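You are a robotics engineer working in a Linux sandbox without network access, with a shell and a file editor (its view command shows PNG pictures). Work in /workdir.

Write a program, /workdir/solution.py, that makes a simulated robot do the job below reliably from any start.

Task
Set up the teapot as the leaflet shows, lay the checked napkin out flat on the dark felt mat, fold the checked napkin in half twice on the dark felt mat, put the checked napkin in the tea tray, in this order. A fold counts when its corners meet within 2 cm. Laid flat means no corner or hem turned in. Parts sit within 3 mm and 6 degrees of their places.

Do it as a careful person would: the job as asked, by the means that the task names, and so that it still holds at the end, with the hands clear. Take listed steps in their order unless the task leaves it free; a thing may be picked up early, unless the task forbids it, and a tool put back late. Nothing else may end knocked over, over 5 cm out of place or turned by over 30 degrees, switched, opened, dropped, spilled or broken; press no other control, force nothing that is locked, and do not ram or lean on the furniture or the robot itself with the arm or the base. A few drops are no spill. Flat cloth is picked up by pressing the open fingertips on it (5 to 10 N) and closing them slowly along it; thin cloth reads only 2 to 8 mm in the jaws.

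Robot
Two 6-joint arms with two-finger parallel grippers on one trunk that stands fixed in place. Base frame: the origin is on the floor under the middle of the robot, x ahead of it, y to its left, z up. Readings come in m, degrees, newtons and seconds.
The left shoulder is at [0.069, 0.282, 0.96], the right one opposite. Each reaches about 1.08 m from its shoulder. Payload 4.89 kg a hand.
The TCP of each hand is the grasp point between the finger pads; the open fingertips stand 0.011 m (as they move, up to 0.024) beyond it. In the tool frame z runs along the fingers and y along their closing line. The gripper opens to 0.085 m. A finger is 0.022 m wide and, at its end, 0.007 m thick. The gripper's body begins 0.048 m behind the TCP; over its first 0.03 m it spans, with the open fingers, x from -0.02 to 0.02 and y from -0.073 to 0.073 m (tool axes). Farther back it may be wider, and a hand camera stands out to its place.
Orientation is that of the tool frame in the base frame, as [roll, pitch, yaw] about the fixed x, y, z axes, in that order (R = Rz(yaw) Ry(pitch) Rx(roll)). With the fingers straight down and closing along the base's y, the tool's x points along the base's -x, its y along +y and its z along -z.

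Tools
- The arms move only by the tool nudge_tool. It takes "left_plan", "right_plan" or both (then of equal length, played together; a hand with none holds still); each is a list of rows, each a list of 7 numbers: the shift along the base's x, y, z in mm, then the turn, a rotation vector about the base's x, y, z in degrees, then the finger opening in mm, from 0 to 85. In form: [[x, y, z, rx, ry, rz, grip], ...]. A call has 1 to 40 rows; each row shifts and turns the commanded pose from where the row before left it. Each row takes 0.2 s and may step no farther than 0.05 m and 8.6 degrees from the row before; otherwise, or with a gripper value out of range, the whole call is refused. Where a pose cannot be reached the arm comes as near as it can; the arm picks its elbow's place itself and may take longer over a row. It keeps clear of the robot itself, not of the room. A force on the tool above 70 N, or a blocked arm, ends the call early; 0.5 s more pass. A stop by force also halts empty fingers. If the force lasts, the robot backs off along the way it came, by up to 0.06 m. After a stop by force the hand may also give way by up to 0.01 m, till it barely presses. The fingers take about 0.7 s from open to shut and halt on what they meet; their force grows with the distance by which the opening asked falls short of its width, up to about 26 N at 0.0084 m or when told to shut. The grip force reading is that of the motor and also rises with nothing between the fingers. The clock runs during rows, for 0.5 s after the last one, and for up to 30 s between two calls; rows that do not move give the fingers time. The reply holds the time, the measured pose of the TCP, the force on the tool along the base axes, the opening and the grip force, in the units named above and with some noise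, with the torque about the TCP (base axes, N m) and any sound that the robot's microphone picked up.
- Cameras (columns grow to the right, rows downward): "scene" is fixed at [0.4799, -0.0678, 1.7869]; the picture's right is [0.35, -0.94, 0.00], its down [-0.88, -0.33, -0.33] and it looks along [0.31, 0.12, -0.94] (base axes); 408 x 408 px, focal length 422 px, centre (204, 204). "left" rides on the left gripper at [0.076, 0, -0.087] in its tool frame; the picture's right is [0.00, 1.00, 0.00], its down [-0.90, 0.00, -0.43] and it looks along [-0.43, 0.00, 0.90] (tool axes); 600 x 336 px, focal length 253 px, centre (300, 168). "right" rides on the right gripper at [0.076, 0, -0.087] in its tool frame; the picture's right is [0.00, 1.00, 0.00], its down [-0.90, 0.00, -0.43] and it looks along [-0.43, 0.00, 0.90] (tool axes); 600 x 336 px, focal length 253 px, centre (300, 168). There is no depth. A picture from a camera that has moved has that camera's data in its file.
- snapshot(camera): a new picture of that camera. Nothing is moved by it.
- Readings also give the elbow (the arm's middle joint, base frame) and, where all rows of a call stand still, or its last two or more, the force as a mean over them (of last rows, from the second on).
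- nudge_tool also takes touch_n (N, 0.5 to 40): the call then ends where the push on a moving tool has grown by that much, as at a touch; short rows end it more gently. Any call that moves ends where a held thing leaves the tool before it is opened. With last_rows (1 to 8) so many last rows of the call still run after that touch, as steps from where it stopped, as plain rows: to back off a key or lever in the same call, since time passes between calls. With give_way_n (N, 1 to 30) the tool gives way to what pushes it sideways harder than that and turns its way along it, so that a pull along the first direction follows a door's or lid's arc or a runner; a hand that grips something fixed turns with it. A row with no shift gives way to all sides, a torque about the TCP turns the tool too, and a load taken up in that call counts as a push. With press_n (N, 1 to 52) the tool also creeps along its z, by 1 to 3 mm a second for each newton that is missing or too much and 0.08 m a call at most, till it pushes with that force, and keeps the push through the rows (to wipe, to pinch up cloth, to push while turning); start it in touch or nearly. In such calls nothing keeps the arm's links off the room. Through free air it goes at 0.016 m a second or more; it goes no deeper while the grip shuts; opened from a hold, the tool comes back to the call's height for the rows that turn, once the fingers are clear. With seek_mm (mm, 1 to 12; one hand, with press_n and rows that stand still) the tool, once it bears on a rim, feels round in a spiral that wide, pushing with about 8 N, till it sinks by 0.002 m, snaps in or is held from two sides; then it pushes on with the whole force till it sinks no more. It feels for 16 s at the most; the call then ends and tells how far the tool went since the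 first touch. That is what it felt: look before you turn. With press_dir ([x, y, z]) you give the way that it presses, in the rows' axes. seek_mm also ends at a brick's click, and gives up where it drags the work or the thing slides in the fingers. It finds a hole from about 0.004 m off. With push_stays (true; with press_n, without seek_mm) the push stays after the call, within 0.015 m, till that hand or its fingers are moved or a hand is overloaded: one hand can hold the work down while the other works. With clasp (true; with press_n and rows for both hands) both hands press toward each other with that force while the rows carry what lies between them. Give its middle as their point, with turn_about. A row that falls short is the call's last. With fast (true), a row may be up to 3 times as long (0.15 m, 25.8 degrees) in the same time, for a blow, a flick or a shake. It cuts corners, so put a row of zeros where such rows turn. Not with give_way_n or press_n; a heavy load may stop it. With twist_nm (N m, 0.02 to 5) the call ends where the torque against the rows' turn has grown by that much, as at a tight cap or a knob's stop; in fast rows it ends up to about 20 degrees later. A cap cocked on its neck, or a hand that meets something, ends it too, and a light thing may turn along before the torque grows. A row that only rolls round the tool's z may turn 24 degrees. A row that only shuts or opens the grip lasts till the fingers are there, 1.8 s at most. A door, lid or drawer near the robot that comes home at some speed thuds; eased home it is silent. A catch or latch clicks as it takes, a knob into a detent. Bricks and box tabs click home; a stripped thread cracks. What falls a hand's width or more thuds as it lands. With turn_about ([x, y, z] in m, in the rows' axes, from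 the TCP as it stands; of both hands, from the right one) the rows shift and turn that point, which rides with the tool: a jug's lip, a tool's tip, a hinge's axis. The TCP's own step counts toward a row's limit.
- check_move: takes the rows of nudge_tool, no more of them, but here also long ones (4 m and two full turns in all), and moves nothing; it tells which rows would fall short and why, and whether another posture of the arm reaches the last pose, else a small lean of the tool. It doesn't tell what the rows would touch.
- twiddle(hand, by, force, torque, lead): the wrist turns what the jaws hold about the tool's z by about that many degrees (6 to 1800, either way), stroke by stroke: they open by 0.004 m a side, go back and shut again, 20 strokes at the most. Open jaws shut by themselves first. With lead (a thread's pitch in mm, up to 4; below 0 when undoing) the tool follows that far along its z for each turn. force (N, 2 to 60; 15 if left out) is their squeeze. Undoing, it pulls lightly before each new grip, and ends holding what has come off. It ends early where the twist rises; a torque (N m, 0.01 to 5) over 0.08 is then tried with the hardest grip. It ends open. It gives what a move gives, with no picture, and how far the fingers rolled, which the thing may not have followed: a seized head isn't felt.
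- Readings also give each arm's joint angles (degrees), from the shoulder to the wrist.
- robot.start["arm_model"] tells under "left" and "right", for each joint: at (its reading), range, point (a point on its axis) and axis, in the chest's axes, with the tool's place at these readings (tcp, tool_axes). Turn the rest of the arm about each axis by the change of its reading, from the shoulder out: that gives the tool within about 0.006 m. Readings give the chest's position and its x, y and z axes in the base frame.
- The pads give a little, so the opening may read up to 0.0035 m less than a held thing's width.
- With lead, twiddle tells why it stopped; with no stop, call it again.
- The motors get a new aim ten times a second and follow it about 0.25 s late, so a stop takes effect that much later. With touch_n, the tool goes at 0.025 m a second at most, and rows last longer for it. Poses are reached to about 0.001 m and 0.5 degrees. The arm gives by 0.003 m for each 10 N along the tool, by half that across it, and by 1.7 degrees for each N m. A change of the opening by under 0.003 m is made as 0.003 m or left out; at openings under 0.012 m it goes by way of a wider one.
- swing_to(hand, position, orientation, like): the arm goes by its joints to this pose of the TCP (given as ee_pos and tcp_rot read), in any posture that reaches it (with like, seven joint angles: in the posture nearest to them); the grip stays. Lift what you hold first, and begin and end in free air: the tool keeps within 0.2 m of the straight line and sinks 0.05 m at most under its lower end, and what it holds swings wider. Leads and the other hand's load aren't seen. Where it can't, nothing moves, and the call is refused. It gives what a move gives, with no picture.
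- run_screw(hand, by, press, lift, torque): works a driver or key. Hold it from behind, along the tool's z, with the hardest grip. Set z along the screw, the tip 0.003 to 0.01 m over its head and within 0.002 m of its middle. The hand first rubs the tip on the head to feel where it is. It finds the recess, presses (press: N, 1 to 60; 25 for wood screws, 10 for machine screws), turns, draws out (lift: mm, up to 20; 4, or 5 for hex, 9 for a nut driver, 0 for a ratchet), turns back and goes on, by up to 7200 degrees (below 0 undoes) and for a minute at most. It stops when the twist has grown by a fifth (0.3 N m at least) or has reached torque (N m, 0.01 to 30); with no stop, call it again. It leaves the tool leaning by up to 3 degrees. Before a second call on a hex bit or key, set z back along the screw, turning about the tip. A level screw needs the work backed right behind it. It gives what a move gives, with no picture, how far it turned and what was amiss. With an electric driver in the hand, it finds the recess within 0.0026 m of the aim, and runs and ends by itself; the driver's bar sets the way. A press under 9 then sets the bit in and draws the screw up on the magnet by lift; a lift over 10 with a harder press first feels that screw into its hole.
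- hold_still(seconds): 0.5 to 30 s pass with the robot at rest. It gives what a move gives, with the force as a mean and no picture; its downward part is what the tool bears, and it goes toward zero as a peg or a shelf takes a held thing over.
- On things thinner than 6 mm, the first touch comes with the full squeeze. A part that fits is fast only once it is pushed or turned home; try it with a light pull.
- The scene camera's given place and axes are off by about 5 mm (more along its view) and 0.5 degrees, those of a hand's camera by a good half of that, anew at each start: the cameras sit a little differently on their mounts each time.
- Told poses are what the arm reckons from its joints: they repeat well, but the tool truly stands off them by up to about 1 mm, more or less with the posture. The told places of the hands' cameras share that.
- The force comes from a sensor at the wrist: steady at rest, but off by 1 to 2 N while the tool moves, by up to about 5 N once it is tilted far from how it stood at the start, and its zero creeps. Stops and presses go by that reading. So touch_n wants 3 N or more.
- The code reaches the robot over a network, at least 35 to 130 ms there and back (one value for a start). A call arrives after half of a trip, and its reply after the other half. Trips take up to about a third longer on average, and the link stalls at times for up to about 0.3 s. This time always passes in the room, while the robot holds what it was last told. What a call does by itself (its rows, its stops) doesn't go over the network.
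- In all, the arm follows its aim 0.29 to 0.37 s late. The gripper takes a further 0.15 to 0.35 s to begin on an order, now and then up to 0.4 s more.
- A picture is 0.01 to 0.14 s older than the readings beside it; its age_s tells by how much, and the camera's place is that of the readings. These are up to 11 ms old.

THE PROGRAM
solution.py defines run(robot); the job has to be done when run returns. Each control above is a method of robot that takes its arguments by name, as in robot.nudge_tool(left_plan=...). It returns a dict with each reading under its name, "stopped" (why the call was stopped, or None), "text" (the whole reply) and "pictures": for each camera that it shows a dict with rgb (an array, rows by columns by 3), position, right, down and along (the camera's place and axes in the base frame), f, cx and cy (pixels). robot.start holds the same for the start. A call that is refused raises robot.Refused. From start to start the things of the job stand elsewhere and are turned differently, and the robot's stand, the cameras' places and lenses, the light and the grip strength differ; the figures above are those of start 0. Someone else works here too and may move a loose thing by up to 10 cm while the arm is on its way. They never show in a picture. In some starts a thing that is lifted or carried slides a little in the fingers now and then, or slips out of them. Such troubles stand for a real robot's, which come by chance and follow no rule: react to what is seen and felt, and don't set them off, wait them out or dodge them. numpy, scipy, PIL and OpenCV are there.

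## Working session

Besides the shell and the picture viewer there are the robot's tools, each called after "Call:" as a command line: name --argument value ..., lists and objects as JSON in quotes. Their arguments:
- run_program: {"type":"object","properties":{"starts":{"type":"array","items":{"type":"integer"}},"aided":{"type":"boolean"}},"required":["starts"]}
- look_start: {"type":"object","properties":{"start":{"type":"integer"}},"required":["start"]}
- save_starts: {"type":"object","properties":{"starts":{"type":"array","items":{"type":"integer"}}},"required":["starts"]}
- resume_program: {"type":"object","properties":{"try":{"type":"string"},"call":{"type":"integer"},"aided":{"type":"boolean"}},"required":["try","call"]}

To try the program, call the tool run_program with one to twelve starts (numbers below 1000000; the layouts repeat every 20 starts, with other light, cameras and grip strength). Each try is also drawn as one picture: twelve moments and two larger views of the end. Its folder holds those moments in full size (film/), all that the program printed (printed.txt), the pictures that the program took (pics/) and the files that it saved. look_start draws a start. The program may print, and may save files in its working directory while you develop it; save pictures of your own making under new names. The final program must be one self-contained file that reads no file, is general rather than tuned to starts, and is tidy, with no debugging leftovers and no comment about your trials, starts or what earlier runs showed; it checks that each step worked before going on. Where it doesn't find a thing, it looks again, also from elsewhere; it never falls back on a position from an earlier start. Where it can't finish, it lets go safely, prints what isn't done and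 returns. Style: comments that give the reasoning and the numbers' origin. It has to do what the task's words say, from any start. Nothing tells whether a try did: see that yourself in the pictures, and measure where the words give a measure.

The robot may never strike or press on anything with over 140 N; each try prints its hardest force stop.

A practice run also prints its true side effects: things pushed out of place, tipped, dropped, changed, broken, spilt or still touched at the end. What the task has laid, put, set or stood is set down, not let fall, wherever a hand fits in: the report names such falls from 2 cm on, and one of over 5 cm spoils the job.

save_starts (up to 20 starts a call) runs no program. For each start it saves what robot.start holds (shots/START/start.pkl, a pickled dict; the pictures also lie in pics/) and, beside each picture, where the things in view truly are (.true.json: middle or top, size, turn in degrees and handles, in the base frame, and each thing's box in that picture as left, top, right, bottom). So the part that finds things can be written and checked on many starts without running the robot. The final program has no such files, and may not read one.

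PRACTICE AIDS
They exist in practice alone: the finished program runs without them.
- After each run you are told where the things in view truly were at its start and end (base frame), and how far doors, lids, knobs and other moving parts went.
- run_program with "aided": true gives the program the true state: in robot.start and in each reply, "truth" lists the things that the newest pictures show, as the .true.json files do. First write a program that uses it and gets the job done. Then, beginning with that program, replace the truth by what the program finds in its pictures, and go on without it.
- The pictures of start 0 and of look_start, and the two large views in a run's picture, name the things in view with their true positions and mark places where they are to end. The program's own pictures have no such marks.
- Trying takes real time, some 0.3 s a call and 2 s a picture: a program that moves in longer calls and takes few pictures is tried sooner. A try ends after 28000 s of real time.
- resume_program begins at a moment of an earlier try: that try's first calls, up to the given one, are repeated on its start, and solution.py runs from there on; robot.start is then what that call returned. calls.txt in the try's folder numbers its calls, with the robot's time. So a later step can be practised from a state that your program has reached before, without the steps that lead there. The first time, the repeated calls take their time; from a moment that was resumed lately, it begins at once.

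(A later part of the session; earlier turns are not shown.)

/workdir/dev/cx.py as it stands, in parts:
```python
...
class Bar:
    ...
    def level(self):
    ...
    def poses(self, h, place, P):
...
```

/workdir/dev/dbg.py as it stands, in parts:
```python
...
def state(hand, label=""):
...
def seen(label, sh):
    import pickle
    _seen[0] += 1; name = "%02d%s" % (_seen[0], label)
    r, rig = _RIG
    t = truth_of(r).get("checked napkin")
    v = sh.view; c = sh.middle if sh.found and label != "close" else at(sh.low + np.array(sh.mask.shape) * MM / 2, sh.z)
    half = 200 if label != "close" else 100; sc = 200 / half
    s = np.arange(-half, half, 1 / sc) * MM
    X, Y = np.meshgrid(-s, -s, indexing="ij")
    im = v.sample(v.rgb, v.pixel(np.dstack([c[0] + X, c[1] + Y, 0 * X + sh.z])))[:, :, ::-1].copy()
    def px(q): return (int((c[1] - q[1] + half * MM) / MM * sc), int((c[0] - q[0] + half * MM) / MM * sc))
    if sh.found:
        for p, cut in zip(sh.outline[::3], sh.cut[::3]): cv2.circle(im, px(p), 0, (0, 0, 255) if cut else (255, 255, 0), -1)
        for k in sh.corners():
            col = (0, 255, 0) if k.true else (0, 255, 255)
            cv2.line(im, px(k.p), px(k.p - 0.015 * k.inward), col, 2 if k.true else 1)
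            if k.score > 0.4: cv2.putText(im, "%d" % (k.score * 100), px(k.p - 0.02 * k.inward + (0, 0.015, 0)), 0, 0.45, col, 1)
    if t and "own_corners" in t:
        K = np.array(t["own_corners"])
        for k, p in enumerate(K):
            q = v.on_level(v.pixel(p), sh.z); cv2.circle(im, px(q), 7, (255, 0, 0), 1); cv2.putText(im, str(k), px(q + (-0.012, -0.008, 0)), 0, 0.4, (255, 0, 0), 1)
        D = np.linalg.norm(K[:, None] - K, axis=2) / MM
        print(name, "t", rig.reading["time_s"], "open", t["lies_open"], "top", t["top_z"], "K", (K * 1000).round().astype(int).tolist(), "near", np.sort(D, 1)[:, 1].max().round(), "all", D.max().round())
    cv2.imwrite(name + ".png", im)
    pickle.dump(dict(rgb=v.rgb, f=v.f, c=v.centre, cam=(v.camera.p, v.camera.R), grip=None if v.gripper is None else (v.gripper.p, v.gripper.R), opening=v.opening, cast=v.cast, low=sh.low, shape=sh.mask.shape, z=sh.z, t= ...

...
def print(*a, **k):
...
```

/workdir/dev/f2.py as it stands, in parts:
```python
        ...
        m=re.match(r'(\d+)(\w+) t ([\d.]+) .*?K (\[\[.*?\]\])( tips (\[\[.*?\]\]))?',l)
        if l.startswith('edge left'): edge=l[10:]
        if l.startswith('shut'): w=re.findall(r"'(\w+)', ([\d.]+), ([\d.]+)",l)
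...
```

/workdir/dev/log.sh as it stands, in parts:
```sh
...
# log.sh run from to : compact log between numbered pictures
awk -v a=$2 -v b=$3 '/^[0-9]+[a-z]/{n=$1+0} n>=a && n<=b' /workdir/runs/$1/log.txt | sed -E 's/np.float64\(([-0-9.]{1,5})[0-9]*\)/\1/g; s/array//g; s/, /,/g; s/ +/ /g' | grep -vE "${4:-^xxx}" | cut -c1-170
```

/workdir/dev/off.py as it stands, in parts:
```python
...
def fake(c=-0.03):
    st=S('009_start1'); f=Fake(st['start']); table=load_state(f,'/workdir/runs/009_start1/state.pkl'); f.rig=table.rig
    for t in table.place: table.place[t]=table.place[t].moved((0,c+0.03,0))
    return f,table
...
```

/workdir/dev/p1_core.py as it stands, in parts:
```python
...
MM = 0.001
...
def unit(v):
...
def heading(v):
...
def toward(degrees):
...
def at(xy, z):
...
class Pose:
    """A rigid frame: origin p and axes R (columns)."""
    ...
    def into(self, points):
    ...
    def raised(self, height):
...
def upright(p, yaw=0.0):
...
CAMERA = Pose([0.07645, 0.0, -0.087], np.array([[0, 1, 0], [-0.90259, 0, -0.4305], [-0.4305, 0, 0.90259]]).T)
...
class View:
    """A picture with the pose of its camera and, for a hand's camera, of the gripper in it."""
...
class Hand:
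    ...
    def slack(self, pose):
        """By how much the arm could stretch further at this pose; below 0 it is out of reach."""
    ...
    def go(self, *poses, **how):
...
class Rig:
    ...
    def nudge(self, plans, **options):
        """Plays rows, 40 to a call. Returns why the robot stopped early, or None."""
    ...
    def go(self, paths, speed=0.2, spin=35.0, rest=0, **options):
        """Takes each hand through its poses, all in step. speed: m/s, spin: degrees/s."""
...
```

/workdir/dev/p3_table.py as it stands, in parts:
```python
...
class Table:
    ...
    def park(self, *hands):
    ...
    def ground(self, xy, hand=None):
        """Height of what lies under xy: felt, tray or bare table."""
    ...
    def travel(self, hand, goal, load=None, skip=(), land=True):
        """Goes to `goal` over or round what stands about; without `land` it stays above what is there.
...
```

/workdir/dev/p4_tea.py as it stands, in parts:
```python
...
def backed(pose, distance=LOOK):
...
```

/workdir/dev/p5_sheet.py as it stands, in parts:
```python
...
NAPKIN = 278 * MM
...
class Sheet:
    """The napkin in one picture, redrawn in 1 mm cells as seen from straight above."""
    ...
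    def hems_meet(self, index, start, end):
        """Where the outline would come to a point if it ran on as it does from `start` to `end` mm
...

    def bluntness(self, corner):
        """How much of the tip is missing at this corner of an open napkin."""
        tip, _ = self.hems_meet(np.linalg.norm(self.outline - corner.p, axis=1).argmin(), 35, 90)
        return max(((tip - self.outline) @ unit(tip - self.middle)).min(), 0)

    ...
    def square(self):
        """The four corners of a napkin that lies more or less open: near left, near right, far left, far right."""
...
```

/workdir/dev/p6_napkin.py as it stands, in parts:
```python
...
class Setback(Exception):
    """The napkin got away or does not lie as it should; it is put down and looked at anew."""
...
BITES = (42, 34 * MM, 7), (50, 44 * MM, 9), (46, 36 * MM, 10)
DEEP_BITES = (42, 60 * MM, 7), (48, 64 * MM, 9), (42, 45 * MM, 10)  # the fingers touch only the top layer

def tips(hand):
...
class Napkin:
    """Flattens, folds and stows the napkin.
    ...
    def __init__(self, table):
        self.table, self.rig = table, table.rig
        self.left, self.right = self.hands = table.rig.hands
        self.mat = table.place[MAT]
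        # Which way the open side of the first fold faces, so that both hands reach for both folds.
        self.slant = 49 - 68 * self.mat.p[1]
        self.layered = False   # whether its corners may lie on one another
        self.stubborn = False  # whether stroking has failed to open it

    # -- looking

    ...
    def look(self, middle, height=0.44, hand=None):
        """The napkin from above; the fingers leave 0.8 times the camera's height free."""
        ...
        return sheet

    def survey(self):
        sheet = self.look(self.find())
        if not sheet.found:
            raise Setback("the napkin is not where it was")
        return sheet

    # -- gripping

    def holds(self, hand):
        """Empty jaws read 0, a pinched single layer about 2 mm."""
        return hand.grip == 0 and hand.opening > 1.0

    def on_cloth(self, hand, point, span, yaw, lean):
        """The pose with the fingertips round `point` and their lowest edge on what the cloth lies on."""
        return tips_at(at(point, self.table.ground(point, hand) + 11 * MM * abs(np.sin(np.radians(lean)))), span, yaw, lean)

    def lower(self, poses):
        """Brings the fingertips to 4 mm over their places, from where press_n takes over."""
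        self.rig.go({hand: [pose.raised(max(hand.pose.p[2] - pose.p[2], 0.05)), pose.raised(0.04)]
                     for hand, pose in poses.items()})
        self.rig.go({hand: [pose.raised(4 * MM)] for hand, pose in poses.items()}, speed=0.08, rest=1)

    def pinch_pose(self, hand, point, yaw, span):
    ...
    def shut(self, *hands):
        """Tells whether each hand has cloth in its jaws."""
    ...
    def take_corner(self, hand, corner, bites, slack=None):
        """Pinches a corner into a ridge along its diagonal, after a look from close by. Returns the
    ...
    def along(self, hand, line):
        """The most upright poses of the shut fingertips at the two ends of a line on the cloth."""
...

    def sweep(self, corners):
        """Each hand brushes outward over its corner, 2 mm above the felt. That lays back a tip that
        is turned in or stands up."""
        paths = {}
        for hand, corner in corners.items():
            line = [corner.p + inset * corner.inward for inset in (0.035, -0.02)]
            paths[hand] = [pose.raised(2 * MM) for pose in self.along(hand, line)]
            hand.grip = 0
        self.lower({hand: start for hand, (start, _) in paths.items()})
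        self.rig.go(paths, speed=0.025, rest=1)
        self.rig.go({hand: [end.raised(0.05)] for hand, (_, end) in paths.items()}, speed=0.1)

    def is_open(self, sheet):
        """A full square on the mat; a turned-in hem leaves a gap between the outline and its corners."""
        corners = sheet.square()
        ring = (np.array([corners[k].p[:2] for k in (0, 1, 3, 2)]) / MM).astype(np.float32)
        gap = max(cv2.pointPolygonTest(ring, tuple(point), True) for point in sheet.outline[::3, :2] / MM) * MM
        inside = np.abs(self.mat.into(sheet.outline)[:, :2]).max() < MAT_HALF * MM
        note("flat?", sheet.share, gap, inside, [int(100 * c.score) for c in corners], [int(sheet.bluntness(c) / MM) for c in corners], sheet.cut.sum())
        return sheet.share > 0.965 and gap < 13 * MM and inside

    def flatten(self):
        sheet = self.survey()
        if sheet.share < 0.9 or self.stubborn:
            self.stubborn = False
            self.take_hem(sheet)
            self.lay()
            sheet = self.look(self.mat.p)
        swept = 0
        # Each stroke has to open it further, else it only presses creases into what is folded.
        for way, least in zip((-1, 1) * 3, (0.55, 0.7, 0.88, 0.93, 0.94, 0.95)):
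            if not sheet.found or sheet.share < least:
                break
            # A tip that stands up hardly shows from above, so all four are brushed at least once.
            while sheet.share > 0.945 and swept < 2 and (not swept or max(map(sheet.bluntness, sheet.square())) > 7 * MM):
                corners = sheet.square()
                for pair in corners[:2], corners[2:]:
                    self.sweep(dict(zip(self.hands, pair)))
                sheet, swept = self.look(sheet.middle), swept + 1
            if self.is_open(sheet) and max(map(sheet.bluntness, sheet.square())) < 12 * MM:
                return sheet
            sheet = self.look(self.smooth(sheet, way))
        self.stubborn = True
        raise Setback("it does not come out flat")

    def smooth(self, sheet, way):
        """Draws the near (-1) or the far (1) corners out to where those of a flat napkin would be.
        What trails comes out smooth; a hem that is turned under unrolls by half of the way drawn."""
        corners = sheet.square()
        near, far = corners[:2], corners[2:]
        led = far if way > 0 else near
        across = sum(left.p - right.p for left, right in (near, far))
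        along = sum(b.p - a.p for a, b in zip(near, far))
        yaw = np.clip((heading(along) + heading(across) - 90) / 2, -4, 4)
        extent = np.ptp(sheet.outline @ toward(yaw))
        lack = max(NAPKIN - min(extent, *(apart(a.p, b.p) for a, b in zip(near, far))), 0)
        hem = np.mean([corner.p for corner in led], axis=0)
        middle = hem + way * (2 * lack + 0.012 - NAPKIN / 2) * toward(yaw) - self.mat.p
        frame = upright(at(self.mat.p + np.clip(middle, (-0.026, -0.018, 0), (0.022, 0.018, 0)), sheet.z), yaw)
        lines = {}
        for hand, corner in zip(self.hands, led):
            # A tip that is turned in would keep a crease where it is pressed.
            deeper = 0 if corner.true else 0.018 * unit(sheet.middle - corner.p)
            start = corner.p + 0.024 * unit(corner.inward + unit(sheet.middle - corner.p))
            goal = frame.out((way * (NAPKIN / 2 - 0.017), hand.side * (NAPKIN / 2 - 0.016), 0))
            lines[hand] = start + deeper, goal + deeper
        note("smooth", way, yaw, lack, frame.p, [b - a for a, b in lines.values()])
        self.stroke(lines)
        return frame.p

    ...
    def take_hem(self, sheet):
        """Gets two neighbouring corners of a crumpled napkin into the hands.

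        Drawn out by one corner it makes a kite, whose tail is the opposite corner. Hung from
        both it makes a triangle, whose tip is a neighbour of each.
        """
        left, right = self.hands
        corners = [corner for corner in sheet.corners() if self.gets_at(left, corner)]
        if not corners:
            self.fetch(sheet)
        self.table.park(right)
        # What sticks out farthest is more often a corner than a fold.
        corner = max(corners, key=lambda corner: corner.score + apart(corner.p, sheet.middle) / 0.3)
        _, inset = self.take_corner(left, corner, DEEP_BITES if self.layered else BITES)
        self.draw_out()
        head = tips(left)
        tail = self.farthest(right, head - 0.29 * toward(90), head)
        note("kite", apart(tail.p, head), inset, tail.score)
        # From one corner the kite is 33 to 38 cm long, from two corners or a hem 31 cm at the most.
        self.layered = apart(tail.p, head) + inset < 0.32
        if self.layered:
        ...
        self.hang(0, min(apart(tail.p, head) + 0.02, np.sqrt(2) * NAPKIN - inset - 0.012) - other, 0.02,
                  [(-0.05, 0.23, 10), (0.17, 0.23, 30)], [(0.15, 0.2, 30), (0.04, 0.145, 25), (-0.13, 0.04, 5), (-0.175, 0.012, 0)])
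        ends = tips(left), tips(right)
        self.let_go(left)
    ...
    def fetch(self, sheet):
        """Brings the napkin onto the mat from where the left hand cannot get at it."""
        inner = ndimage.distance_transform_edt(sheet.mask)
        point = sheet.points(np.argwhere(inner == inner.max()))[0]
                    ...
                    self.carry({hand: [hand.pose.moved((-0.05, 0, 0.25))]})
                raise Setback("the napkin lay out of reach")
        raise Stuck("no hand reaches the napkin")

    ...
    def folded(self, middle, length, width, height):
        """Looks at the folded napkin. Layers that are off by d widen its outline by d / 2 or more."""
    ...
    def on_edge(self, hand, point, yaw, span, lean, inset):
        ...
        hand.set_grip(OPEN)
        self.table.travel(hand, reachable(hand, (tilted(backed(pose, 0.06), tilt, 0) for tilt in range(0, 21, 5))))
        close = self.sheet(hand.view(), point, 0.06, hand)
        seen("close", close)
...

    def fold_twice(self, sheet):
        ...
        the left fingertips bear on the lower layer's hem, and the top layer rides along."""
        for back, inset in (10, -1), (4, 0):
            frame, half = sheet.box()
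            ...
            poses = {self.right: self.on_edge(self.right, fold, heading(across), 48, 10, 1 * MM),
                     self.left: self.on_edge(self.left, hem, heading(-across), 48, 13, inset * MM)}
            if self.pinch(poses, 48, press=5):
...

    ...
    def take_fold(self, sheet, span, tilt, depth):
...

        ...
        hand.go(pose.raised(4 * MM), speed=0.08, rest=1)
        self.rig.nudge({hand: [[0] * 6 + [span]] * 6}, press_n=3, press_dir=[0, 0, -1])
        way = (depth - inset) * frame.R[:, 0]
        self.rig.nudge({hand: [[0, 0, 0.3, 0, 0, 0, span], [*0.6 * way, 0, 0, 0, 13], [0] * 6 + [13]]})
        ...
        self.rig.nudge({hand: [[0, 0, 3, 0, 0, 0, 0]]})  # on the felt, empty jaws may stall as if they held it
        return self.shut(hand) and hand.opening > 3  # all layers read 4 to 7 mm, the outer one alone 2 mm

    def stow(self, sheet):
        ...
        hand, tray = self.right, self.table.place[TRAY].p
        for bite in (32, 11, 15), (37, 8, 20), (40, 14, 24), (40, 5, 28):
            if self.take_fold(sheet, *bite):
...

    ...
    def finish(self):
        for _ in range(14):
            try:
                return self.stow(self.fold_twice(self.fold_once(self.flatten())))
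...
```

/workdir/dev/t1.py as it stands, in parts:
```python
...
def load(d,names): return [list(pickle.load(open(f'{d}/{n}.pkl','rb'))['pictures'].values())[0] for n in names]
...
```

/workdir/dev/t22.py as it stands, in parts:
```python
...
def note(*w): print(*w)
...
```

```bash
cd /workdir/dev; cat > f4.py <<'EOF'
from off import *
import re,ast
for f in sorted(glob.glob('/workdir/runs/071_*/log.txt')+glob.glob('/workdir/runs/069_*/log.txt')):
    L=open(f).read().split('\n'); run=f.split('/')[-2]
    lev=pickle.load(open(os.path.dirname(f)+'/state.pkl','rb'))['hands'] if os.path.exists(os.path.dirname(f)+'/state.pkl') else None
    for i,l in enumerate(L):
        if l.startswith('edge left'):
            n=L[i-1].split()[0]
            d=pickle.load(open(f'/workdir/runs/{run}/{n}.pkl','rb'))
            v=View(dict(rgb=d['rgb'],f=d['f'],cx=d['c'][0]+.5,cy=d['c'][1]+.5),Pose(*d['cam']),Pose(*d['grip']),d['opening'],d['cast'])
            mid=d['low']+np.array(d['shape'])*MM/2
            sh=Sheet(v,mid-0.2,mid+0.2,d['z']); K=np.array(d['t']['own_corners'])
            inw=unit(at(v.gripper.R[:,0]*-1,0)); fr=upright(at(mid,d['z']),heading(inw))
            x,y,_=fr.into(sh.outline).T; k=fr.into(K)/MM
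            prof=[round(x[np.abs(y-yy*MM)<3*MM].min()/MM,1) if (np.abs(y-yy*MM)<3*MM).any() else None for yy in (-120,-80,-40,0,40,80,120)]
            print(run,n,'lev L %.1f R %.1f'%(lev['left'][3]*1000,lev['right'][3]*1000),'eR',L[i-2].split()[3][:5],'eL',l[10:].replace('[','').split()[1][:4],'prof',prof,'K',k[k[:,1]<0][:,0].round(1),k[k[:,1]>0][:,0].round(1), 'mount',(lev['left'][0]-CAMERA.p)*1000)
EOF
python f4.py 2>&1 | sed 's/np.float64//g; s/[()]//g'
```

```text
069_start0 18close lev L 740.4 R 742.6 eR 0.082 eL 5.59 prof [5.1, 4.6, 4.8, 5.5, 5.8, 4.6, 11.1] K [5.  6.3] [22.1  8.4] mount [-2.7007  3.006   1.6939]
069_start0 22close lev L 740.4 R 742.6 eR -5.67 eL 14.5 prof [12.1, 12.3, 13.5, 21.7, 10.7, 8.8, 12.4] K [12.4 15. ] [21.9  6.6] mount [-2.7007  3.006   1.6939]
069_start10 17close lev L 741.1 R 744.4 eR -2.29 eL 2.48 prof [4.3, 3.2, 2.5, 2.1, 2.4, 3.0, 3.5] K [ 6.6 10.2] [4.3 5.1] mount [0.0909 2.3191 3.789 ]
069_start11 18close lev L 742.9 R 741.5 eR -0.10 eL 2.53 prof [3.7, 2.7, 1.7, 1.8, 2.5, 1.3, 1.2] K [4.7 7.6] [1.2 4.6] mount [ 0.2751 -0.1509  3.5125]
069_start11 22close lev L 742.9 R 741.5 eR -2.66 eL 6.75 prof [5.4, 4.4, 5.1, 18.6, 4.7, 3.3, 4.0] K [ 6.1 13.5] [4.9 7.3] mount [ 0.2751 -0.1509  3.5125]
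069_start14 19close lev L 742.7 R 742.7 eR -2.31 eL 5.27 prof [7.8, 6.9, 5.1, 5.4, 4.8, 4.3, 5.3] K [7.8 9.9] [4.6 9.6] mount [0.7777 0.3795 0.2026]
069_start14 23close lev L 742.7 R 742.7 eR -8.71 eL 13.8 prof [12.0, 10.6, 12.6, 20.8, 12.1, 7.9, 5.4] K [ 9.2 15.2] [ 6.8 10.9] mount [0.7777 0.3795 0.2026]
069_start16 29close lev L 742.0 R 743.3 eR -2.00 eL 6.05 prof [10.1, 8.1, 6.6, 6.4, 6.2, 6.7, 7.1] K [17.  11.1] [ 9.  11.3] mount [-3.4826 -0.1336  3.2985]
069_start17 20close lev L 742.2 R 742.6 eR 0.585 eL 1.49 prof [0.6, 0.2, 0.9, 1.7, 1.6, 1.4, 2.1] K [3.4 6.2] [1.7 5.3] mount [-0.6619  2.9216  4.0445]
069_start18 18close lev L 743.2 R 742.5 eR -0.97 eL 3.54 prof [2.1, 2.6, 2.8, 3.0, 4.4, 3.4, 8.3] K [5.  5.2] [21.5  5. ] mount [1.2324 1.2583 5.6613]
069_start18 22close lev L 743.2 R 742.5 eR -3.14 eL 6.09 prof [0.3, 1.9, 6.3, 11.6, 6.4, 6.4, 17.0] K [1.4 4.8] [25.4 10.8] mount [1.2324 1.2583 5.6613]
069_start18 26close lev L 743.2 R 742.5 eR -5.80 eL 6.72 prof [0.8, 1.9, 5.1, 10.3, 7.4, 7.5, 11.7] K [2.9 3.7] [26.7 11.6] mount [1.2324 1.2583 5.6613]
069_start19 35close lev L 740.8 R 742.2 eR 1.911 eL 6.09 prof [9.6, 9.5, 6.3, 5.9, 6.7, 7.1, 9.3] K [12.6  6. ] [ 6.  12.7] mount [-1.7888 -2.6363 -1.3714]
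069_start5 17close lev L 742.8 R 742.6 eR -1.52 eL 2.65 prof [7.8, 6.3, 2.8, 1.9, 2.7, 4.2, 4.7] K [11.   7.4] [13.3  7.2] mount [-1.5666 -0.6243  4.3839]
069_start7 21close lev L 741.0 R 742.4 eR -1.10 eL 5.95 prof [4.1, 5.4, 4.9, 5.6, 6.2, 6.5, 5.7] K [ 3.8 25.1] [6.2 7.9] mount [0.4334 0.1919 2.2635]
069_start7 25close lev L 741.0 R 742.4 eR -0.95 eL 5.89 prof [5.0, 10.1, 6.2, 10.3, 3.8, 6.3, 4.2] K [ 4.8 26. ] [4.  7.2] mount [0.4334 0.1919 2.2635]
071_start0 20close lev L 740.3 R 742.6 eR -1.39 eL 5.78 prof [6.8, 6.4, 5.4, 6.1, 4.5, 4.3, 6.8] K [5.6 7.7] [ 4.9 11.2] mount [-2.7193  2.9934  1.6631]
071_start21 17close lev L 741.6 R 742.6 eR -0.96 eL 6.47 prof [3.5, 4.5, 4.2, 5.3, 5.4, 4.7, 8.7] K [4.5 6.4] [5.2 8. ] mount [-0.4356  1.0824  3.5722]
071_start21 40close lev L 741.6 R 742.6 eR -1.24 eL 2.61 prof [2.3, 3.0, 2.4, 2.4, 2.4, 3.5, 2.9] K [12.2  5. ] [8.8 6. ] mount [-0.4356  1.0824  3.5722]
071_start23 19close lev L 743.1 R 742.7 eR -2.00 eL 3.32 prof [2.7, 4.7, 3.0, 3.4, 2.5, 3.2, 3.4] K [5.6 9.5] [6.  8.5] mount [-3.1817  1.0406  1.3825]
071_start23 49close lev L 743.1 R 742.7 eR 0.488 eL 2.30 prof [1.6, 2.5, 1.7, 2.3, 2.2, 2.7, 4.3] K [6.7 2.8] [6.8 3.9] mount [-3.1817  1.0406  1.3825]
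071_start26 34close lev L 742.9 R 741.3 eR 1.203 eL 2.61 prof [4.3, 3.3, 2.7, 2.6, 2.2, 2.9, 3.3] K [5.1 9.1] [1.3 5.9] mount [-2.1648  0.1899  0.585 ]
071_start27 19close lev L 741.8 R 743.6 eR -2.93 eL 3.94 prof [2.9, 3.4, 3.5, 4.5, 3.5, 4.4, 3.7] K [4.3 8.3] [3.1 9.6] mount [ 2.3392 -0.2192  4.5419]
071_start29 18close lev L 742.2 R 742.3 eR -1.89 eL 7.07 prof [9.0, 10.1, 7.3, 9.1, 6.6, 5.2, 5.7] K [9.6 8.8] [7.9 4.6] mount [ 2.2189 -1.8534  2.4049]
071_start32 19close lev L 739.3 R 742.3 eR -2.53 eL 6.88 prof [6.9, 6.6, 7.4, 5.9, 6.0, 5.1, 6.6] K [ 6.7 10.6] [4.3 6.2] mount [ 3.9023 -3.0901 -6.8907]
071_start32 42close lev L 739.3 R 742.3 eR -2.44 eL 5.56 prof [6.8, 7.4, 5.8, 4.8, 4.2, 3.9, 3.0] K [8.5 6.2] [7.  1.4] mount [ 3.9023 -3.0901 -6.8907]
071_start33 22close lev L 742.4 R 742.9 eR -2.18 eL 4.77 prof [3.5, 4.8, 4.1, 4.8, 4.1, 4.5, 3.8] K [5.  7.4] [3.5 7.7] mount [-0.104   1.6223 -2.936 ]
071_start35 31close lev L 742.6 R 743.0 eR -3.96 eL 3.50 prof [3.9, 3.0, 3.4, 3.6, 3.5, 3.1, 5.1] K [ 7.3 10.5] [16.6  6.8] mount [-0.8246  3.5218  0.3813]
071_start8 30close lev L 742.2 R 741.9 eR 1.823 eL 3.48 prof [3.9, 3.5, 3.5, 2.7, 3.6, 3.7, 6.5] K [5.7 2.3] [3.1 6.1] mount [ 0.5172 -1.0174 -5.4012]
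```

```bash
cd /workdir/dev; cat > f5.py <<'EOF'
from off import *
for c in (0.07,0.02,-0.03,-0.08,-0.13):
    f,table=fake(c); n=Napkin(table); L,R=table.rig.hands
    middle=n.mat.p+(-0.02,0.02-0.05*n.mat.p[1],0); a=toward(n.slant)
    # where the half-folded napkin really lay: see logs (about 8 mm nearer)
    print(c,round(n.slant),[ (lean,round(L.slack(n.on_cloth(L,middle+0.06*a,48,heading(-a),lean))*1000), round(L.slack(backed(n.on_cloth(L,middle+0.06*a,48,heading(-a),lean),0.04))*1000)) for lean in (13,16,20,25)], round(R.slack(n.on_cloth(R,middle-0.06*a,48,heading(a),10))*1000))
EOF
python f5.py; grep -h "folded?" /workdir/runs/071_*/log.txt | awk '$3>0.2' | head -20; grep -n "def backed" -A4 p*.py; cat p4_tea.py
```

```text
0.07 44 [(13, 54, 46), (16, 47, 37), (20, 37, 26), (25, 24, 12)] 127
0.02 48 [(13, 46, 39), (16, 40, 32), (20, 32, 23), (25, 22, 11)] 151
-0.03 51 [(13, 36, 30), (16, 32, 25), (20, 26, 18), (25, 18, 9)] 171
-0.08 55 [(13, 24, 19), (16, 21, 16), (20, 17, 11), (25, 12, 5)] 187
-0.13 58 [(13, 10, 6), (16, 9, 5), (20, 7, 2), (25, 4, -1)] 200
folded? [0.1406 0.2885] 0.502 44.2 [0.8146 0.0833 0.7423]
folded? [0.1407 0.2805] 0.49 51.711 [ 0.8104 -0.0066  0.7446]
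folded? [0.14   0.2804] 0.493 51.402 [ 0.8099 -0.0055  0.7446]
folded? [0.154 0.302] 0.52 54.469 [ 0.8175 -0.0062  0.7449]
folded? [0.1425 0.2818] 0.505 51.224 [ 0.8088 -0.0064  0.7447]
folded? [0.1411 0.2818] 0.498 51.359 [ 0.8126 -0.0089  0.7447]
folded? [0.1409 0.2851] 0.497 50.632 [ 0.8098 -0.0082  0.7433]
folded? [0.1397 0.2828] 0.495 51.232 [ 0.8117 -0.0075  0.7456]
folded? [0.1419 0.281 ] 0.497 57.061 [ 0.8139 -0.1015  0.7443]
folded? [0.1415 0.2799] 0.503 51.093 [ 0.81   -0.0076  0.7443]
folded? [0.1403 0.2827] 0.501 51.162 [ 0.8112 -0.0082  0.7443]
folded? [0.1409 0.2817] 0.497 51.02 [ 0.8139 -0.0072  0.7449]
folded? [0.1403 0.284 ] 0.497 47.942 [0.8164 0.0394 0.7446]
folded? [0.1416 0.28  ] 0.493 50.781 [ 0.8094 -0.007   0.7439]
p4_tea.py:53:def backed(pose, distance=LOOK):
p4_tea.py-54-    return pose.moved(-distance * pose.R[:, 2])
p4_tea.py-55-
p4_tea.py-56-
p4_tea.py-57-def about(pose):


# ---------------------------------------------------------------- setting up the teapot

class Step:
    """One panel of the leaflet. Lengths in mm.

    on, seat: what the part goes on and how far above that its foot ends; entry: how far above
    the seat it first meets an edge; width: what the jaws read on it; tips: how far above its
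    foot the lowest corner of the fingertips goes; lean: the most that the tool may lean at the
    seat; turns: the turns against the warmer that are right, if it is not round.
    """

    def __init__(self, on, seat, entry, width, tips, lean, turns=None):
        self.on, self.seat, self.entry, self.width = on, seat * MM, entry * MM, width
        self.tips, self.lean, self.turns = tips * MM, lean, turns


STEPS = {GLASS: Step(WARMER, seat=6, entry=3, width=46.8, tips=4.5, lean=20),
         TEALIGHT: Step(GLASS, seat=3, entry=10, width=38, tips=8, lean=20),
         CROSS: Step(WARMER, seat=35.5, entry=8.5, width=4, tips=3, lean=25, turns=(0, 90, 180, 270)),
         POT: Step(WARMER, seat=49.5, entry=0.5, width=6.5, tips=70.5, lean=15, turns=(-90,)),
         INFUSER: Step(POT, seat=25.5, entry=50.5, width=55, tips=49.5, lean=25),
         LID: Step(INFUSER, seat=53, entry=7, width=17, tips=16.5, lean=25)}
PLAY = 16.0        # the jaws open this much wider than the part, mm
LOOK = 55 * MM     # a picture from this far back shows the whole part clear of the fingers
CARRY = 10 * MM    # how high things are carried where the way is free


class Grasp:
    """A way to take a part: the tool's pose in the part's frame."""

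    def __init__(self, thing, pose, yaw, lean, side=0):
        step = STEPS[thing]
        self.thing, self.yaw, self.lean, self.side = thing, yaw, lean, side
        point = (step.tips + 11 * MM * abs(np.sin(np.radians(lean))) * (thing is not POT)) * UP
        if thing is CROSS:  # by one arm, clear of the two that cross it
            point = point - 22 * MM * toward(yaw) * (-1 if lean < 0 else 1)
        if thing is POT:  # the belly is wider than the jaws, so by the rim, one finger inside
            point = point + 26.3 * MM * side * toward(yaw + 90)
        level = upright(pose.p, pose.yaw)
        self.tool = level.inverse() @ tips_at(pose.p + point, step.width, yaw, lean)

    def at(self, pose):
        return upright(pose.p, pose.yaw) @ self.tool

    def again(self, pose, planned):
        """The same grasp on the part as it was measured from close by."""
        turn = wrap(pose.yaw - planned.yaw, 90) if self.thing is CROSS else 0
        return Grasp(self.thing, pose, self.yaw + turn, self.lean, self.side)


def backed(pose, distance=LOOK):
    return pose.moved(-distance * pose.R[:, 2])


def about(pose):
    """The pose and those near it where a part may have caught on an edge."""
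    return [pose.moved(shift) for shift in shifts_within(4.5, 4.5, 9, step=1.5) if shift[2] > -4 * MM]


def outline_points(thing):
    """Points round a thing's foot, for carrying it clear of others."""
    return np.concatenate([circle(r / MM, 0, 12 if r > 15 * MM else 4) + (x, y, 0) for x, y, r, _ in thing.posts])


class TeaSet:
    """Builds the set up in the leaflet's order. Only the right arm reaches the warmer."""

    def __init__(self, table):
        self.table, self.rig, self.place = table, table.rig, table.place
        self.seated = [WARMER]

    def set_up(self):
        self.measure_warmer()
        for thing in PARTS:
            for _ in range(10):  # a part takes one move, or up to three with relays; the rest are second tries
                if self.move(*self.approach(thing)):
                    self.seated.append(thing)
                    break
            else:
                raise Stuck(f"the {thing.name} is not in its place")
        self.table.park()

    def overlook(self, point, aside=0):
        """The right hand's picture of what lies under `point`, from the robot's side."""
        hand = self.rig.right
        yaw = heading(point - hand.base) + aside
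        hand.set_grip(OPEN)
        self.table.travel(hand, reachable(hand, (backed(tips_at(point - 0.02 * toward(yaw), OPEN, yaw, lean), 0.04)
                                                 for lean in (10, 15, 20, 25))))
        return hand.view()

    def measure_warmer(self):
        if WARMER not in self.place:
            raise Stuck("the warmer is not to be seen")
        rough = self.place[WARMER]
        for aside in (0, 25, -25):
            view = self.overlook(rough.p + 0.05 * UP, aside)
            found = self.table.measure(WARMER, view, rough.p, 0.03)
            if found:
                # The notches, found by trying them all round, say how the cross and the spout lie.
                points, tangents = segments(WARMER.bars, 3)
                turns = [upright(found.p, yaw) for yaw in np.arange(-45, 45, 1.0)]
                scores = [view.edge_strength(*view.normals(turn.out(points)[None], tangents @ turn.R.T), 0.7).mean()
                          for turn in turns]
                self.place[WARMER] = WARMER.fit(view, turns[int(np.argmax(scores))], (2, 2, 2, 0, 0, 1), reaches=(2, 1.5, 1.5))[0]
                note("warmer", self.place[WARMER].p, self.place[WARMER].yaw, np.sort(scores)[[-1, -8]])
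                return
        raise Stuck("the warmer is not to be made out")

    def seat(self, thing, turn=0.0):
        step = STEPS[thing]
        return upright(self.place[step.on].p + step.seat * UP, self.place[WARMER].yaw + turn)

    def sits(self, thing, pose):
        """Within 2 mm and 4 degrees, which leaves 1 mm and 2 degrees for the error of measuring.
        Heights are measured less well, but a part that has caught on an edge stands 3 mm higher or more."""
        seat, turns = self.seat(thing), STEPS[thing].turns
        askew = min(abs(wrap(pose.yaw - seat.yaw - turn)) for turn in turns) if turns else 0
        note("sits", thing.name, (pose.p - seat.p) / MM, askew, pose.tilt)
        return apart(pose.p, seat.p) < 2 * MM and -4 * MM < pose.p[2] - seat.p[2] < 2.5 * MM and max(askew, pose.tilt) < 4

    # -- planning

    def grasps(self, thing, hand, without=None):
        """The grasps that this hand reaches with room to spare, the best first."""
        pose = self.place[thing]
        step, azimuth = STEPS[thing], heading(pose.p - hand.base)
        yaws = wrap(pose.yaw + np.arange(0, 360, 90)) if thing is CROSS else wrap(azimuth + np.arange(-150, 151, 15))
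        points = gripper_points(step.width + PLAY)
        skip = [thing, without] + [other for other in self.seated if other is not WARMER or thing not in (GLASS, TEALIGHT)]
        posts, ground = self.table.posts(skip), self.table.ground(pose.p, hand)
        found = []
        for yaw, lean, side in itertools.product(yaws, range(0, 41, 5), (1, -1) if thing is POT else (0,)):
            # Leaning only serves the reach, so it is always away from the robot.
            lean *= 1 if abs(wrap(yaw - azimuth)) <= 90 else -1
            grasp = Grasp(thing, pose, yaw, lean, side)
            goal = grasp.at(pose)
            if hand.reaches(goal, goal.raised(0.02), backed(goal)) and abs(lean) <= (30 if thing is POT else 40):
                room = min(self.table.clearance(tool_pose.out(points), posts) for tool_pose in (goal, backed(goal, LOOK / 2)))
                if room > 3 * MM and goal.out(points[-27:])[:, 2].min() > ground + 10 * MM:
                    found.append((abs(lean) / 10 + abs(wrap(yaw - azimuth)) / 60 + 3 * ramp(room, 20 * MM, 0), grasp))
        return [grasp for _, grasp in sorted(found, key=lambda pair: pair[0])]

    def way_in(self, grasp):
        """The part's pose in its seat with which the right arm gets it there in this grasp, or None."""
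        hand, thing = self.rig.right, grasp.thing
        step = STEPS[thing]
        if abs(grasp.lean) > step.lean:
            return None
        turns = step.turns
        if turns is None:
            ahead = heading(self.seat(thing).p - hand.base) - yaw_and_swing(grasp.tool)[0] - self.place[WARMER].yaw
            turns = [ahead] if grasp.lean >= 0 else [ahead + 150, ahead - 150]
        for turn in turns:
            goal = grasp.at(self.seat(thing, turn))
            if hand.reaches(goal, goal.raised(step.entry + 0.01), goal.raised(0.035), spare=8 * MM):
                return self.seat(thing, turn)
        return None

    def relay(self, thing, wanted):
        """(hand, grasp, place): the shortest move of a part to a free place on the mat that `wanted` likes."""
        pose, posts, points = self.place[thing], self.table.posts([thing]), gripper_points(STEPS[thing].width + PLAY)
        options = [(hand, grasp) for hand in self.rig.hands for grasp in self.grasps(thing, hand)[:4]]
        steps = np.arange(-0.12, 0.121, 0.02)
        spots = [self.place[MAT].out((x, y, 0)) for x in steps for y in steps]
        for spot in sorted(spots, key=lambda spot: apart(spot, pose.p)) if options else ():
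            for turn in (0, 45, -45) if thing is POT else (0,):
                goal = upright(spot, pose.yaw + turn)
                if self.table.clearance(goal.out(outline_points(thing)), posts) < 20 * MM or not wanted(goal):
                    continue
                for hand, grasp in sorted(options, key=lambda option: abs(option[1].lean)):
                    goal = upright(at(spot, self.table.level[hand]), goal.yaw)
                    held = grasp.at(goal)
                    if hand.reaches(held, backed(held)) and self.table.clearance(held.out(points), posts) > 10 * MM:
                        return hand, grasp, goal
        return None

    def plan(self, thing):
        """The next move for this part: into its seat, else nearer, else a neighbour out of the way."""
        pose, right = self.place[thing], self.rig.right
        for grasp in self.grasps(thing, right):
            seat = self.way_in(grasp)
            if seat:
                return right, grasp, seat
        move = self.relay(thing, lambda goal: apart(goal.p, right.base) < 0.87 and apart(goal.p, pose.p) > 0.03)
        others = [other for other in PARTS if other is not thing and other in self.place and other not in self.seated]
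        for other in sorted(others, key=lambda other: apart(self.place[other].p, pose.p))[:2]:
            if move:
                break
            points = gripper_points(STEPS[thing].width + PLAY)
            needs = [grasp.at(pose).out(points) for hand in self.rig.hands for grasp in self.grasps(thing, hand, other)[:6]]
            move = self.relay(other, lambda goal: any(self.table.clearance(need, other.posts_at(goal)) > 15 * MM
                                                      for need in needs))
        if not move:
            raise Stuck(f"no hand gets at the {thing.name}")
        return move

    # -- doing

    def find_loose(self):
        """Finds the parts that are still to go in anew: someone may have moved them."""
        self.table.park()
        view = self.table.scene()
        for thing in PARTS:
            if thing not in self.seated and not self.on_warmer(thing) and not self.table.spot(thing, view):
                self.place.pop(thing, None)

    def on_warmer(self, thing):
        return thing in self.place and apart(self.place[thing].p, self.place[WARMER].p) < 0.04

    def approach(self, thing):
        """Plans the next move and brings the hand to where it sees the part lie as planned."""
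        for attempt in range(8):
            if not self.on_warmer(thing) and (attempt == 0 or thing not in self.place):
                self.find_loose()
            if thing not in self.place:
                self.table.search(thing)
            hand, grasp, goal = self.plan(thing)
            part, planned = grasp.thing, self.place[grasp.thing]
            self.table.park(*(other for other in self.rig.hands if other is not hand))
            hand.set_grip(STEPS[part].width + PLAY)
            self.table.travel(hand, backed(grasp.at(planned)))
            view = hand.view()
            if self.on_warmer(part):
                pose = self.table.refit(part, view, about(planned))
            else:
                pose = self.table.measure(part, view, planned.p, 0.025, self.table.ground(planned.p, hand))
            if pose is None:
                del self.place[part]
                self.place.pop(thing, None)
                continue
            self.place[part] = pose
            turn = wrap(pose.yaw - planned.yaw, 90 if part is CROSS else 360) * part.turns
            if apart(pose.p, planned.p) < 10 * MM and abs(turn) < 10:
                return hand, grasp.again(pose, planned), goal
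        raise Stuck(f"the {thing.name} is not to be found")

    def holds(self, hand, thing):
        """The pads give by up to 3.5 mm; empty jaws go on to 9 mm under the width, or shut."""
        width = STEPS[thing].width
        return max(width - 5, 1.5) < hand.opening < width + 4

    def let_go(self, hand, thing):
        hand.set_grip(STEPS[thing].width + 12)
        hand.go(backed(hand.pose, 0.02), speed=0.05)
        hand.go(backed(hand.pose, LOOK - 0.02), speed=0.1, rest=1)

    def in_hand(self, view, thing, held):
        """The part's pose in the tool frame; it shifts as the jaws close, and may slide or swing later.
        The jaws hide so much of the cross that it looks the same swung by 20 degrees. The pot
        hangs by one side of its rim, so it can also sag sideways."""
        swings = (0,) if thing is CROSS else (0, -5, 5, -10, 10, -15, 15, -20, 20)
        sags = (0, -3, 3, -6, 6, -9, 9) if thing is POT else (0,)
        grip = Pose((0, 0, tip_reach(view.opening) - 4 * MM))
        pose = self.table.refit(thing, view, [view.gripper @ grip @ Pose(shift, turned((sag, swing, 0))) @ grip.inverse() @ held
                                              for sag in sags for swing in swings for shift in shifts_within(9, 0, 9, step=1.5)])
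        return held if pose is None else view.gripper.inverse() @ pose

    def follow(self, view, thing, pose):
        """The warmer and the pot stand loose. Measures the upper one anew, past the part that is
        held at `pose`, and lets what sits on it shift along."""
        base = POT if POT in self.seated else WARMER
        old, spread = self.place[base], (2, 2, 0, 0, 0, 2 * (CROSS not in self.seated))  # the cross hides the notches
        others = [(other, self.place[other]) for other in self.seated if other is not base] + [(thing, pose)]
        poses = [upright(old.p + shift, old.yaw + turn * spread[5])
                 for turn in (0, -2, 2, -4, 4) for shift in shifts_within(15, 15, 0, step=1.5)]
        new, share = base.seek(view, poses, spread, others)
        if share < 0.55:
            for far, _ in base.candidates(view, old.p - 0.12, old.p + 0.12, old.p[2], 1):
                new, share = base.seek(view, [near.moved(far.p - old.p) for near in poses], spread, others)
        note("follow", base.name, (new.p - old.p) / MM, new.yaw - old.yaw, share)
        if share > 0.55 and (apart(new.p, old.p) > 0.8 * MM or abs(wrap(new.yaw - old.yaw)) > 0.6):  # else it is noise
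            for other in self.seated[self.seated.index(base):]:
                self.place[other] = new @ upright(old.p, old.yaw).inverse() @ self.place[other]

    def move(self, hand, grasp, goal):
        """Takes a part and puts it at `goal`. Tells whether it then sits in its seat."""
        thing, step = grasp.thing, STEPS[grasp.thing]
        into_seat = apart(goal.p, self.place[WARMER].p) < 0.02
        start = grasp.at(self.place[thing])
        hand.go(backed(start, 0.02), speed=0.1)
        hand.settle(backed(start, 0.02), within=0.5 * MM)
        if not hand.go(start, touch_n=5):
            hand.set_grip(step.width - 9)  # 9 mm short gives the full squeeze
        note("take", thing.name, hand.name, grasp.yaw, grasp.lean, hand.opening, self.rig.reading["stopped"])
        if not self.holds(hand, thing):
            self.let_go(hand, thing)
            return False

        # A steep grip on the pot's rim does not last, so on the mat the pot only skims the felt.
        lift = 3 * MM if thing is POT and not into_seat else CARRY
        hand.go(start.raised(lift), speed=0.04, rest=1)
        held = self.in_hand(hand.view(), thing, grasp.tool.inverse())
        over = grasp.at(goal).raised(lift)
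        self.table.travel(hand, over, held.out(outline_points(thing)), skip=[thing], land=not into_seat)
        if self.holds(hand, thing):
            if into_seat:
                held = self.insert(hand, thing, held, goal.yaw - self.place[WARMER].yaw)
            else:
                hand.go(over.raised(-lift - 3 * MM), speed=0.01, touch_n=4)
        arrived = self.holds(hand, thing)
        last = hand.pose @ held
        self.let_go(hand, thing)
        if arrived and not into_seat:
            self.place[thing] = upright(last.p, last.yaw)
            return False
        pose = self.on_seat(hand, thing, upright(last.p, last.yaw) if arrived else goal) if apart(last.p, goal.p) < 0.03 else None
        if pose is None:
            del self.place[thing]
            return False
        self.place[thing] = pose
        return into_seat and self.sits(thing, pose)

    def on_seat(self, hand, thing, near):
        """Measures a part that has just been let go at about this pose; None if it is not there."""
        if thing is POT:  # end on, as the hand sees it, spout and handle look much alike
            return self.table.measure(thing, self.overlook(near.p + 0.085 * UP), near.p, 0.03)
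        view = hand.view()
        return self.table.refit(thing, view, about(near)) or self.table.measure(thing, view, near.p, 0.03)

    def insert(self, hand, thing, held, turn):
        """Lowers the held part into its seat; where it meets an edge it tries a little to each side.
        Returns the part's pose in the tool frame."""
        step, gaps = STEPS[thing], {}
        for aside in (0, 0), (0, 0), (1.2, 0), (-1.2, 0), (0, 1.2), (0, -1.2), None:
            view = hand.view()
            held = self.in_hand(view, thing, held)
            self.follow(view, thing, view.gripper @ held)
            seat = self.seat(thing, turn).moved(at(aside or min(gaps, key=gaps.get), 0) * MM)
            # A part that has swung in the jaws is held level as far as the arm reaches; its seat does the rest.
            swing = turn_of(hand.pose.R @ held.R @ upright(seat.p, (hand.pose @ held).yaw).R.T)
            goals = [Pose(seat.p, turned(share * swing) @ seat.R) @ held.inverse() for share in (0, 0.25, 0.5, 0.75, 1)]
            goal = max(goals, key=lambda goal: min(hand.slack(goal), hand.slack(goal.raised(step.entry)), 4 * MM))
            above = goal.raised(step.entry + 4 * MM)
            hand.go(above.raised(max(0, hand.pose.p[2] - above.p[2])), above, speed=0.04)
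            hand.settle(above)
            hand.go(goal.raised(-3 * MM), speed=0.01, touch_n=4)
            gaps[aside] = hand.pose.p[2] - goal.p[2]
            note("insert", thing.name, "gap", gaps[aside] / MM, "tilt", (hand.pose @ held).tilt, "slack", hand.slack(above))
            # Heights are known to about 2 mm. The pot has no edge to meet.
            if gaps[aside] < np.clip(step.entry / 2, 2 * MM, 4.3 * MM) or thing is POT or not aside or not self.holds(hand, thing):
                return held
            hand.go(above, speed=0.03, rest=1)
```

```bash
cd /workdir/dev; cp -r /workdir/dev /workdir/dev_bak_071; python - <<'EOF'
s=open('p6_napkin.py').read()
def rep(a,b):
    global s
    assert s.count(a)==1,(s.count(a),a)
    s=s.replace(a,b)

rep('''    # -- gripping

''','''    def feel(self, hand):
        """Takes the felt's height by touch: the pictures give it only to within 4 mm."""
        point = self.mat.p + (-0.09, -0.02, 0)
        pose = self.on_cloth(hand, point, 0, heading(point - hand.base), 0)
        hand.grip = 0
        self.table.travel(hand, pose.raised(0.04))
        hand.go(pose.raised(7 * MM), speed=0.08, rest=1)
        self.press([hand], 12)
        note("feel", hand.name, self.table.level[hand] / MM, tips(hand)[2] / MM, hand.force, hand.opening)
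        self.table.level[hand] = tips(hand)[2] + GIVE
        hand.go(pose.raised(0.06), speed=0.1)
        self.table.park(hand)

    # -- gripping

    def press(self, hands, rows):
        self.rig.nudge({hand: [[0] * 6 + [hand.grip]] * rows for hand in hands}, press_n=3, press_dir=[0, 0, -1])

''')
rep('''DEEP_BITES =''','''GIVE = 0.5 * MM  # of arm and felt under a push of 3 N
DEEP_BITES =''')
rep('''        self.rig.go({hand: [pose.raised(4 * MM)] for hand, pose in poses.items()}, speed=0.08, rest=1)
''','''        for _ in range(2):  # the first move ends up to 1 mm off
            self.rig.go({hand: [pose.raised(4 * MM)] for hand, pose in poses.items()}, speed=0.08, rest=1)
''')
a=s.index('    def sweep(self'); b=s.index('    def is_open')
s=s[:a]+'''    def sweep(self, sheet, corners):
        """Each hand brushes outward over its corner, 4 mm above the felt, and then presses on the
        tip. That lays back a tip that is turned in or stands up."""
        paths = {}
        for hand, corner in zip(self.hands, corners):
            tip = sheet.tip(corner)
            if tip[0] > sheet.middle[0]:  # leaning fingers bear on their near edge
                tip = tip + 9 * MM * unit(at(tip - hand.base, 0))
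            line = [tip + inset * unit(sheet.middle - tip) for inset in (0.038, 0.003)]
            paths[hand] = [pose.raised(4 * MM) for pose in self.along(hand, line)]
            hand.grip = 0
        self.lower({hand: start for hand, (start, _) in paths.items()})
        self.rig.go(paths, speed=0.025, rest=1)
        self.press(paths, 6)
        self.rig.go({hand: [end.raised(0.05)] for hand, (_, end) in paths.items()}, speed=0.1)

'''+s[b:]
a=s.index('        swept = 0\n'); b=s.index('        self.stubborn = True')
s=s[:a]+'''        # Each stroke has to open it further, else it only presses creases into what is folded.
        for way, least in zip((-1, 1) * 3, (0.55, 0.7, 0.88, 0.93, 0.94, 0.95)):
            if not sheet.found or sheet.share < least:
                break
            if self.is_open(sheet):
                # A tip that stands up hardly shows from above, so all four are brushed.
                corners = sheet.square()
                for pair in corners[:2], corners[2:]:
                    self.sweep(sheet, pair)
                sheet = self.look(sheet.middle)
                if sheet.found and self.is_open(sheet) and max(map(sheet.bluntness, sheet.square())) < 8.5 * MM:
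                    return sheet
            sheet = self.look(self.smooth(sheet, way))
'''+s[b:]
rep('''        led = far if way > 0 else near
''','''        if max(way * (corner.p - self.mat.p)[0] for corner in (far if way > 0 else near)) > NAPKIN / 2 + 0.018:
            way = -way  # there is no room on the mat that way, and pushing would pleat it
        led = far if way > 0 else near
''')
rep('''[(-0.05, 0.23, 10), (0.17, 0.23, 30)], [(0.15, 0.2, 30), (0.04, 0.145, 25), (-0.13, 0.04, 5), (-0.175, 0.012, 0)])''',
    '''[(-0.05, 0.23, 10), (0.17, 0.21, 30)], [(0.165, 0.187, 30), (0.01, 0.147, 25), (-0.13, 0.035, 5), (-0.175, 0.012, 0)])''')
rep('''        if not corners:
            self.fetch(sheet)
''','''        if not corners or self.balked or self.table.ground(sheet.middle) > self.table.ground(self.mat.p):
            self.fetch(sheet)
''')
rep('''        _, inset = self.take_corner(left, corner, DEEP_BITES if self.layered else BITES)
''','''        self.balked = True
        _, inset = self.take_corner(left, corner, DEEP_BITES if self.layered else BITES)
        self.balked = False
''')
rep('''        self.stubborn = False  # whether stroking has failed to open it
''','''        self.stubborn = False  # whether stroking has failed to open it
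        self.balked = False    # whether its likeliest corner could not be pinched as it lies
''')
rep('''        """Brings the napkin onto the mat from where the left hand cannot get at it."""
''','''        """Lifts the napkin by its middle, to be put down on the mat where the left hand gets at it."""
        self.balked = False
''')
rep('''raise Setback("the napkin lay out of reach")''','''raise Setback("no corner was to be had as it lay")''')
rep('''backed(pose, 0.06), tilt, 0) for tilt in range(0, 21, 5))))
        close''','''backed(pose, 0.03), tilt, 0) for tilt in range(0, 21, 5))))
        close''')
rep('''        for back, inset in (10, -1), (4, 0):''','''        for back, inset in (7, -1), (4, 0):''')
rep('''heading(-across), 48, 13, inset * MM)}''','''heading(-across), 48, 17, inset * MM)}''')
rep('''        return self.shut(hand) and hand.opening > 3  # all layers read 4 to 7 mm, the outer one alone 2 mm''','''        return self.shut(hand)''')
rep('''(32, 11, 15), (37, 8, 20), (40, 14, 24), (40, 5, 28):''','''(32, 11, 15), (37, 8, 20), (34, 14, 18):''')
rep('''        self.rig.nudge({hand: [[0] * 6 + [span]] * 6}, press_n=3, press_dir=[0, 0, -1])
''','''        self.press([hand], 6)
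''')
rep('''        for _ in range(14):
''','''        for hand in self.hands:
            self.feel(hand)
        for _ in range(12):
''')
open('p6_napkin.py','w').write(s)

s=open('p5_sheet.py').read()
rep('''    def bluntness(self, corner):
        """How much of the tip is missing at this corner of an open napkin."""
        tip, _ = self.hems_meet(np.linalg.norm(self.outline - corner.p, axis=1).argmin(), 35, 90)
''','''    def tip(self, corner):
        """Where this corner of an open napkin ends, if it lies flat."""
        return self.hems_meet(np.linalg.norm(self.outline - corner.p, axis=1).argmin(), 35, 90)[0]

    def bluntness(self, corner):
        """How much of the tip is missing there."""
        tip = self.tip(corner)
''')
open('p5_sheet.py','w').write(s)
EOF
grep -n "snap(" p6_napkin.py; sed -n '/def on_edge/,/def fold_twice/p' p6_napkin.py
```

```text
415:            snap("hang", "scene")
445:        snap("drape", "scene")
516:                snap("f2", "left", "right")
521:            snap("f2no", "left", "right")
548:        snap("nip", "right")
573:        snap("stow", "right")
    def on_edge(self, hand, point, yaw, span, lean, inset):
        """The pose that puts the fingertips' lowest edge `inset` inside the napkin's edge near
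        `point`, after a look from close by."""
        edge = upright(point, yaw)
        pose = self.on_cloth(hand, edge.out((inset + 11 * MM * np.cos(np.radians(lean)), 0, 0)), span, yaw, lean)
        hand.set_grip(OPEN)
        self.table.travel(hand, reachable(hand, (tilted(backed(pose, 0.03), tilt, 0) for tilt in range(0, 21, 5))))
        close = self.sheet(hand.view(), point, 0.06, hand)
        seen("close", close)
        x, y, _ = edge.into(close.outline).T if close.found else np.zeros((3, 0))
        under = (np.abs(x) < 0.018) & (np.abs(np.abs(y) - span * MM / 2) < 0.006)
        if not under.any():
            raise Setback("the napkin is not where it was")
        note("edge", hand.name, np.percentile(x[under], [0, 50, 100]) / MM)
        return pose.moved(np.median(x[under]) * edge.R[:, 0])

    def fold_twice(self, sheet):
```

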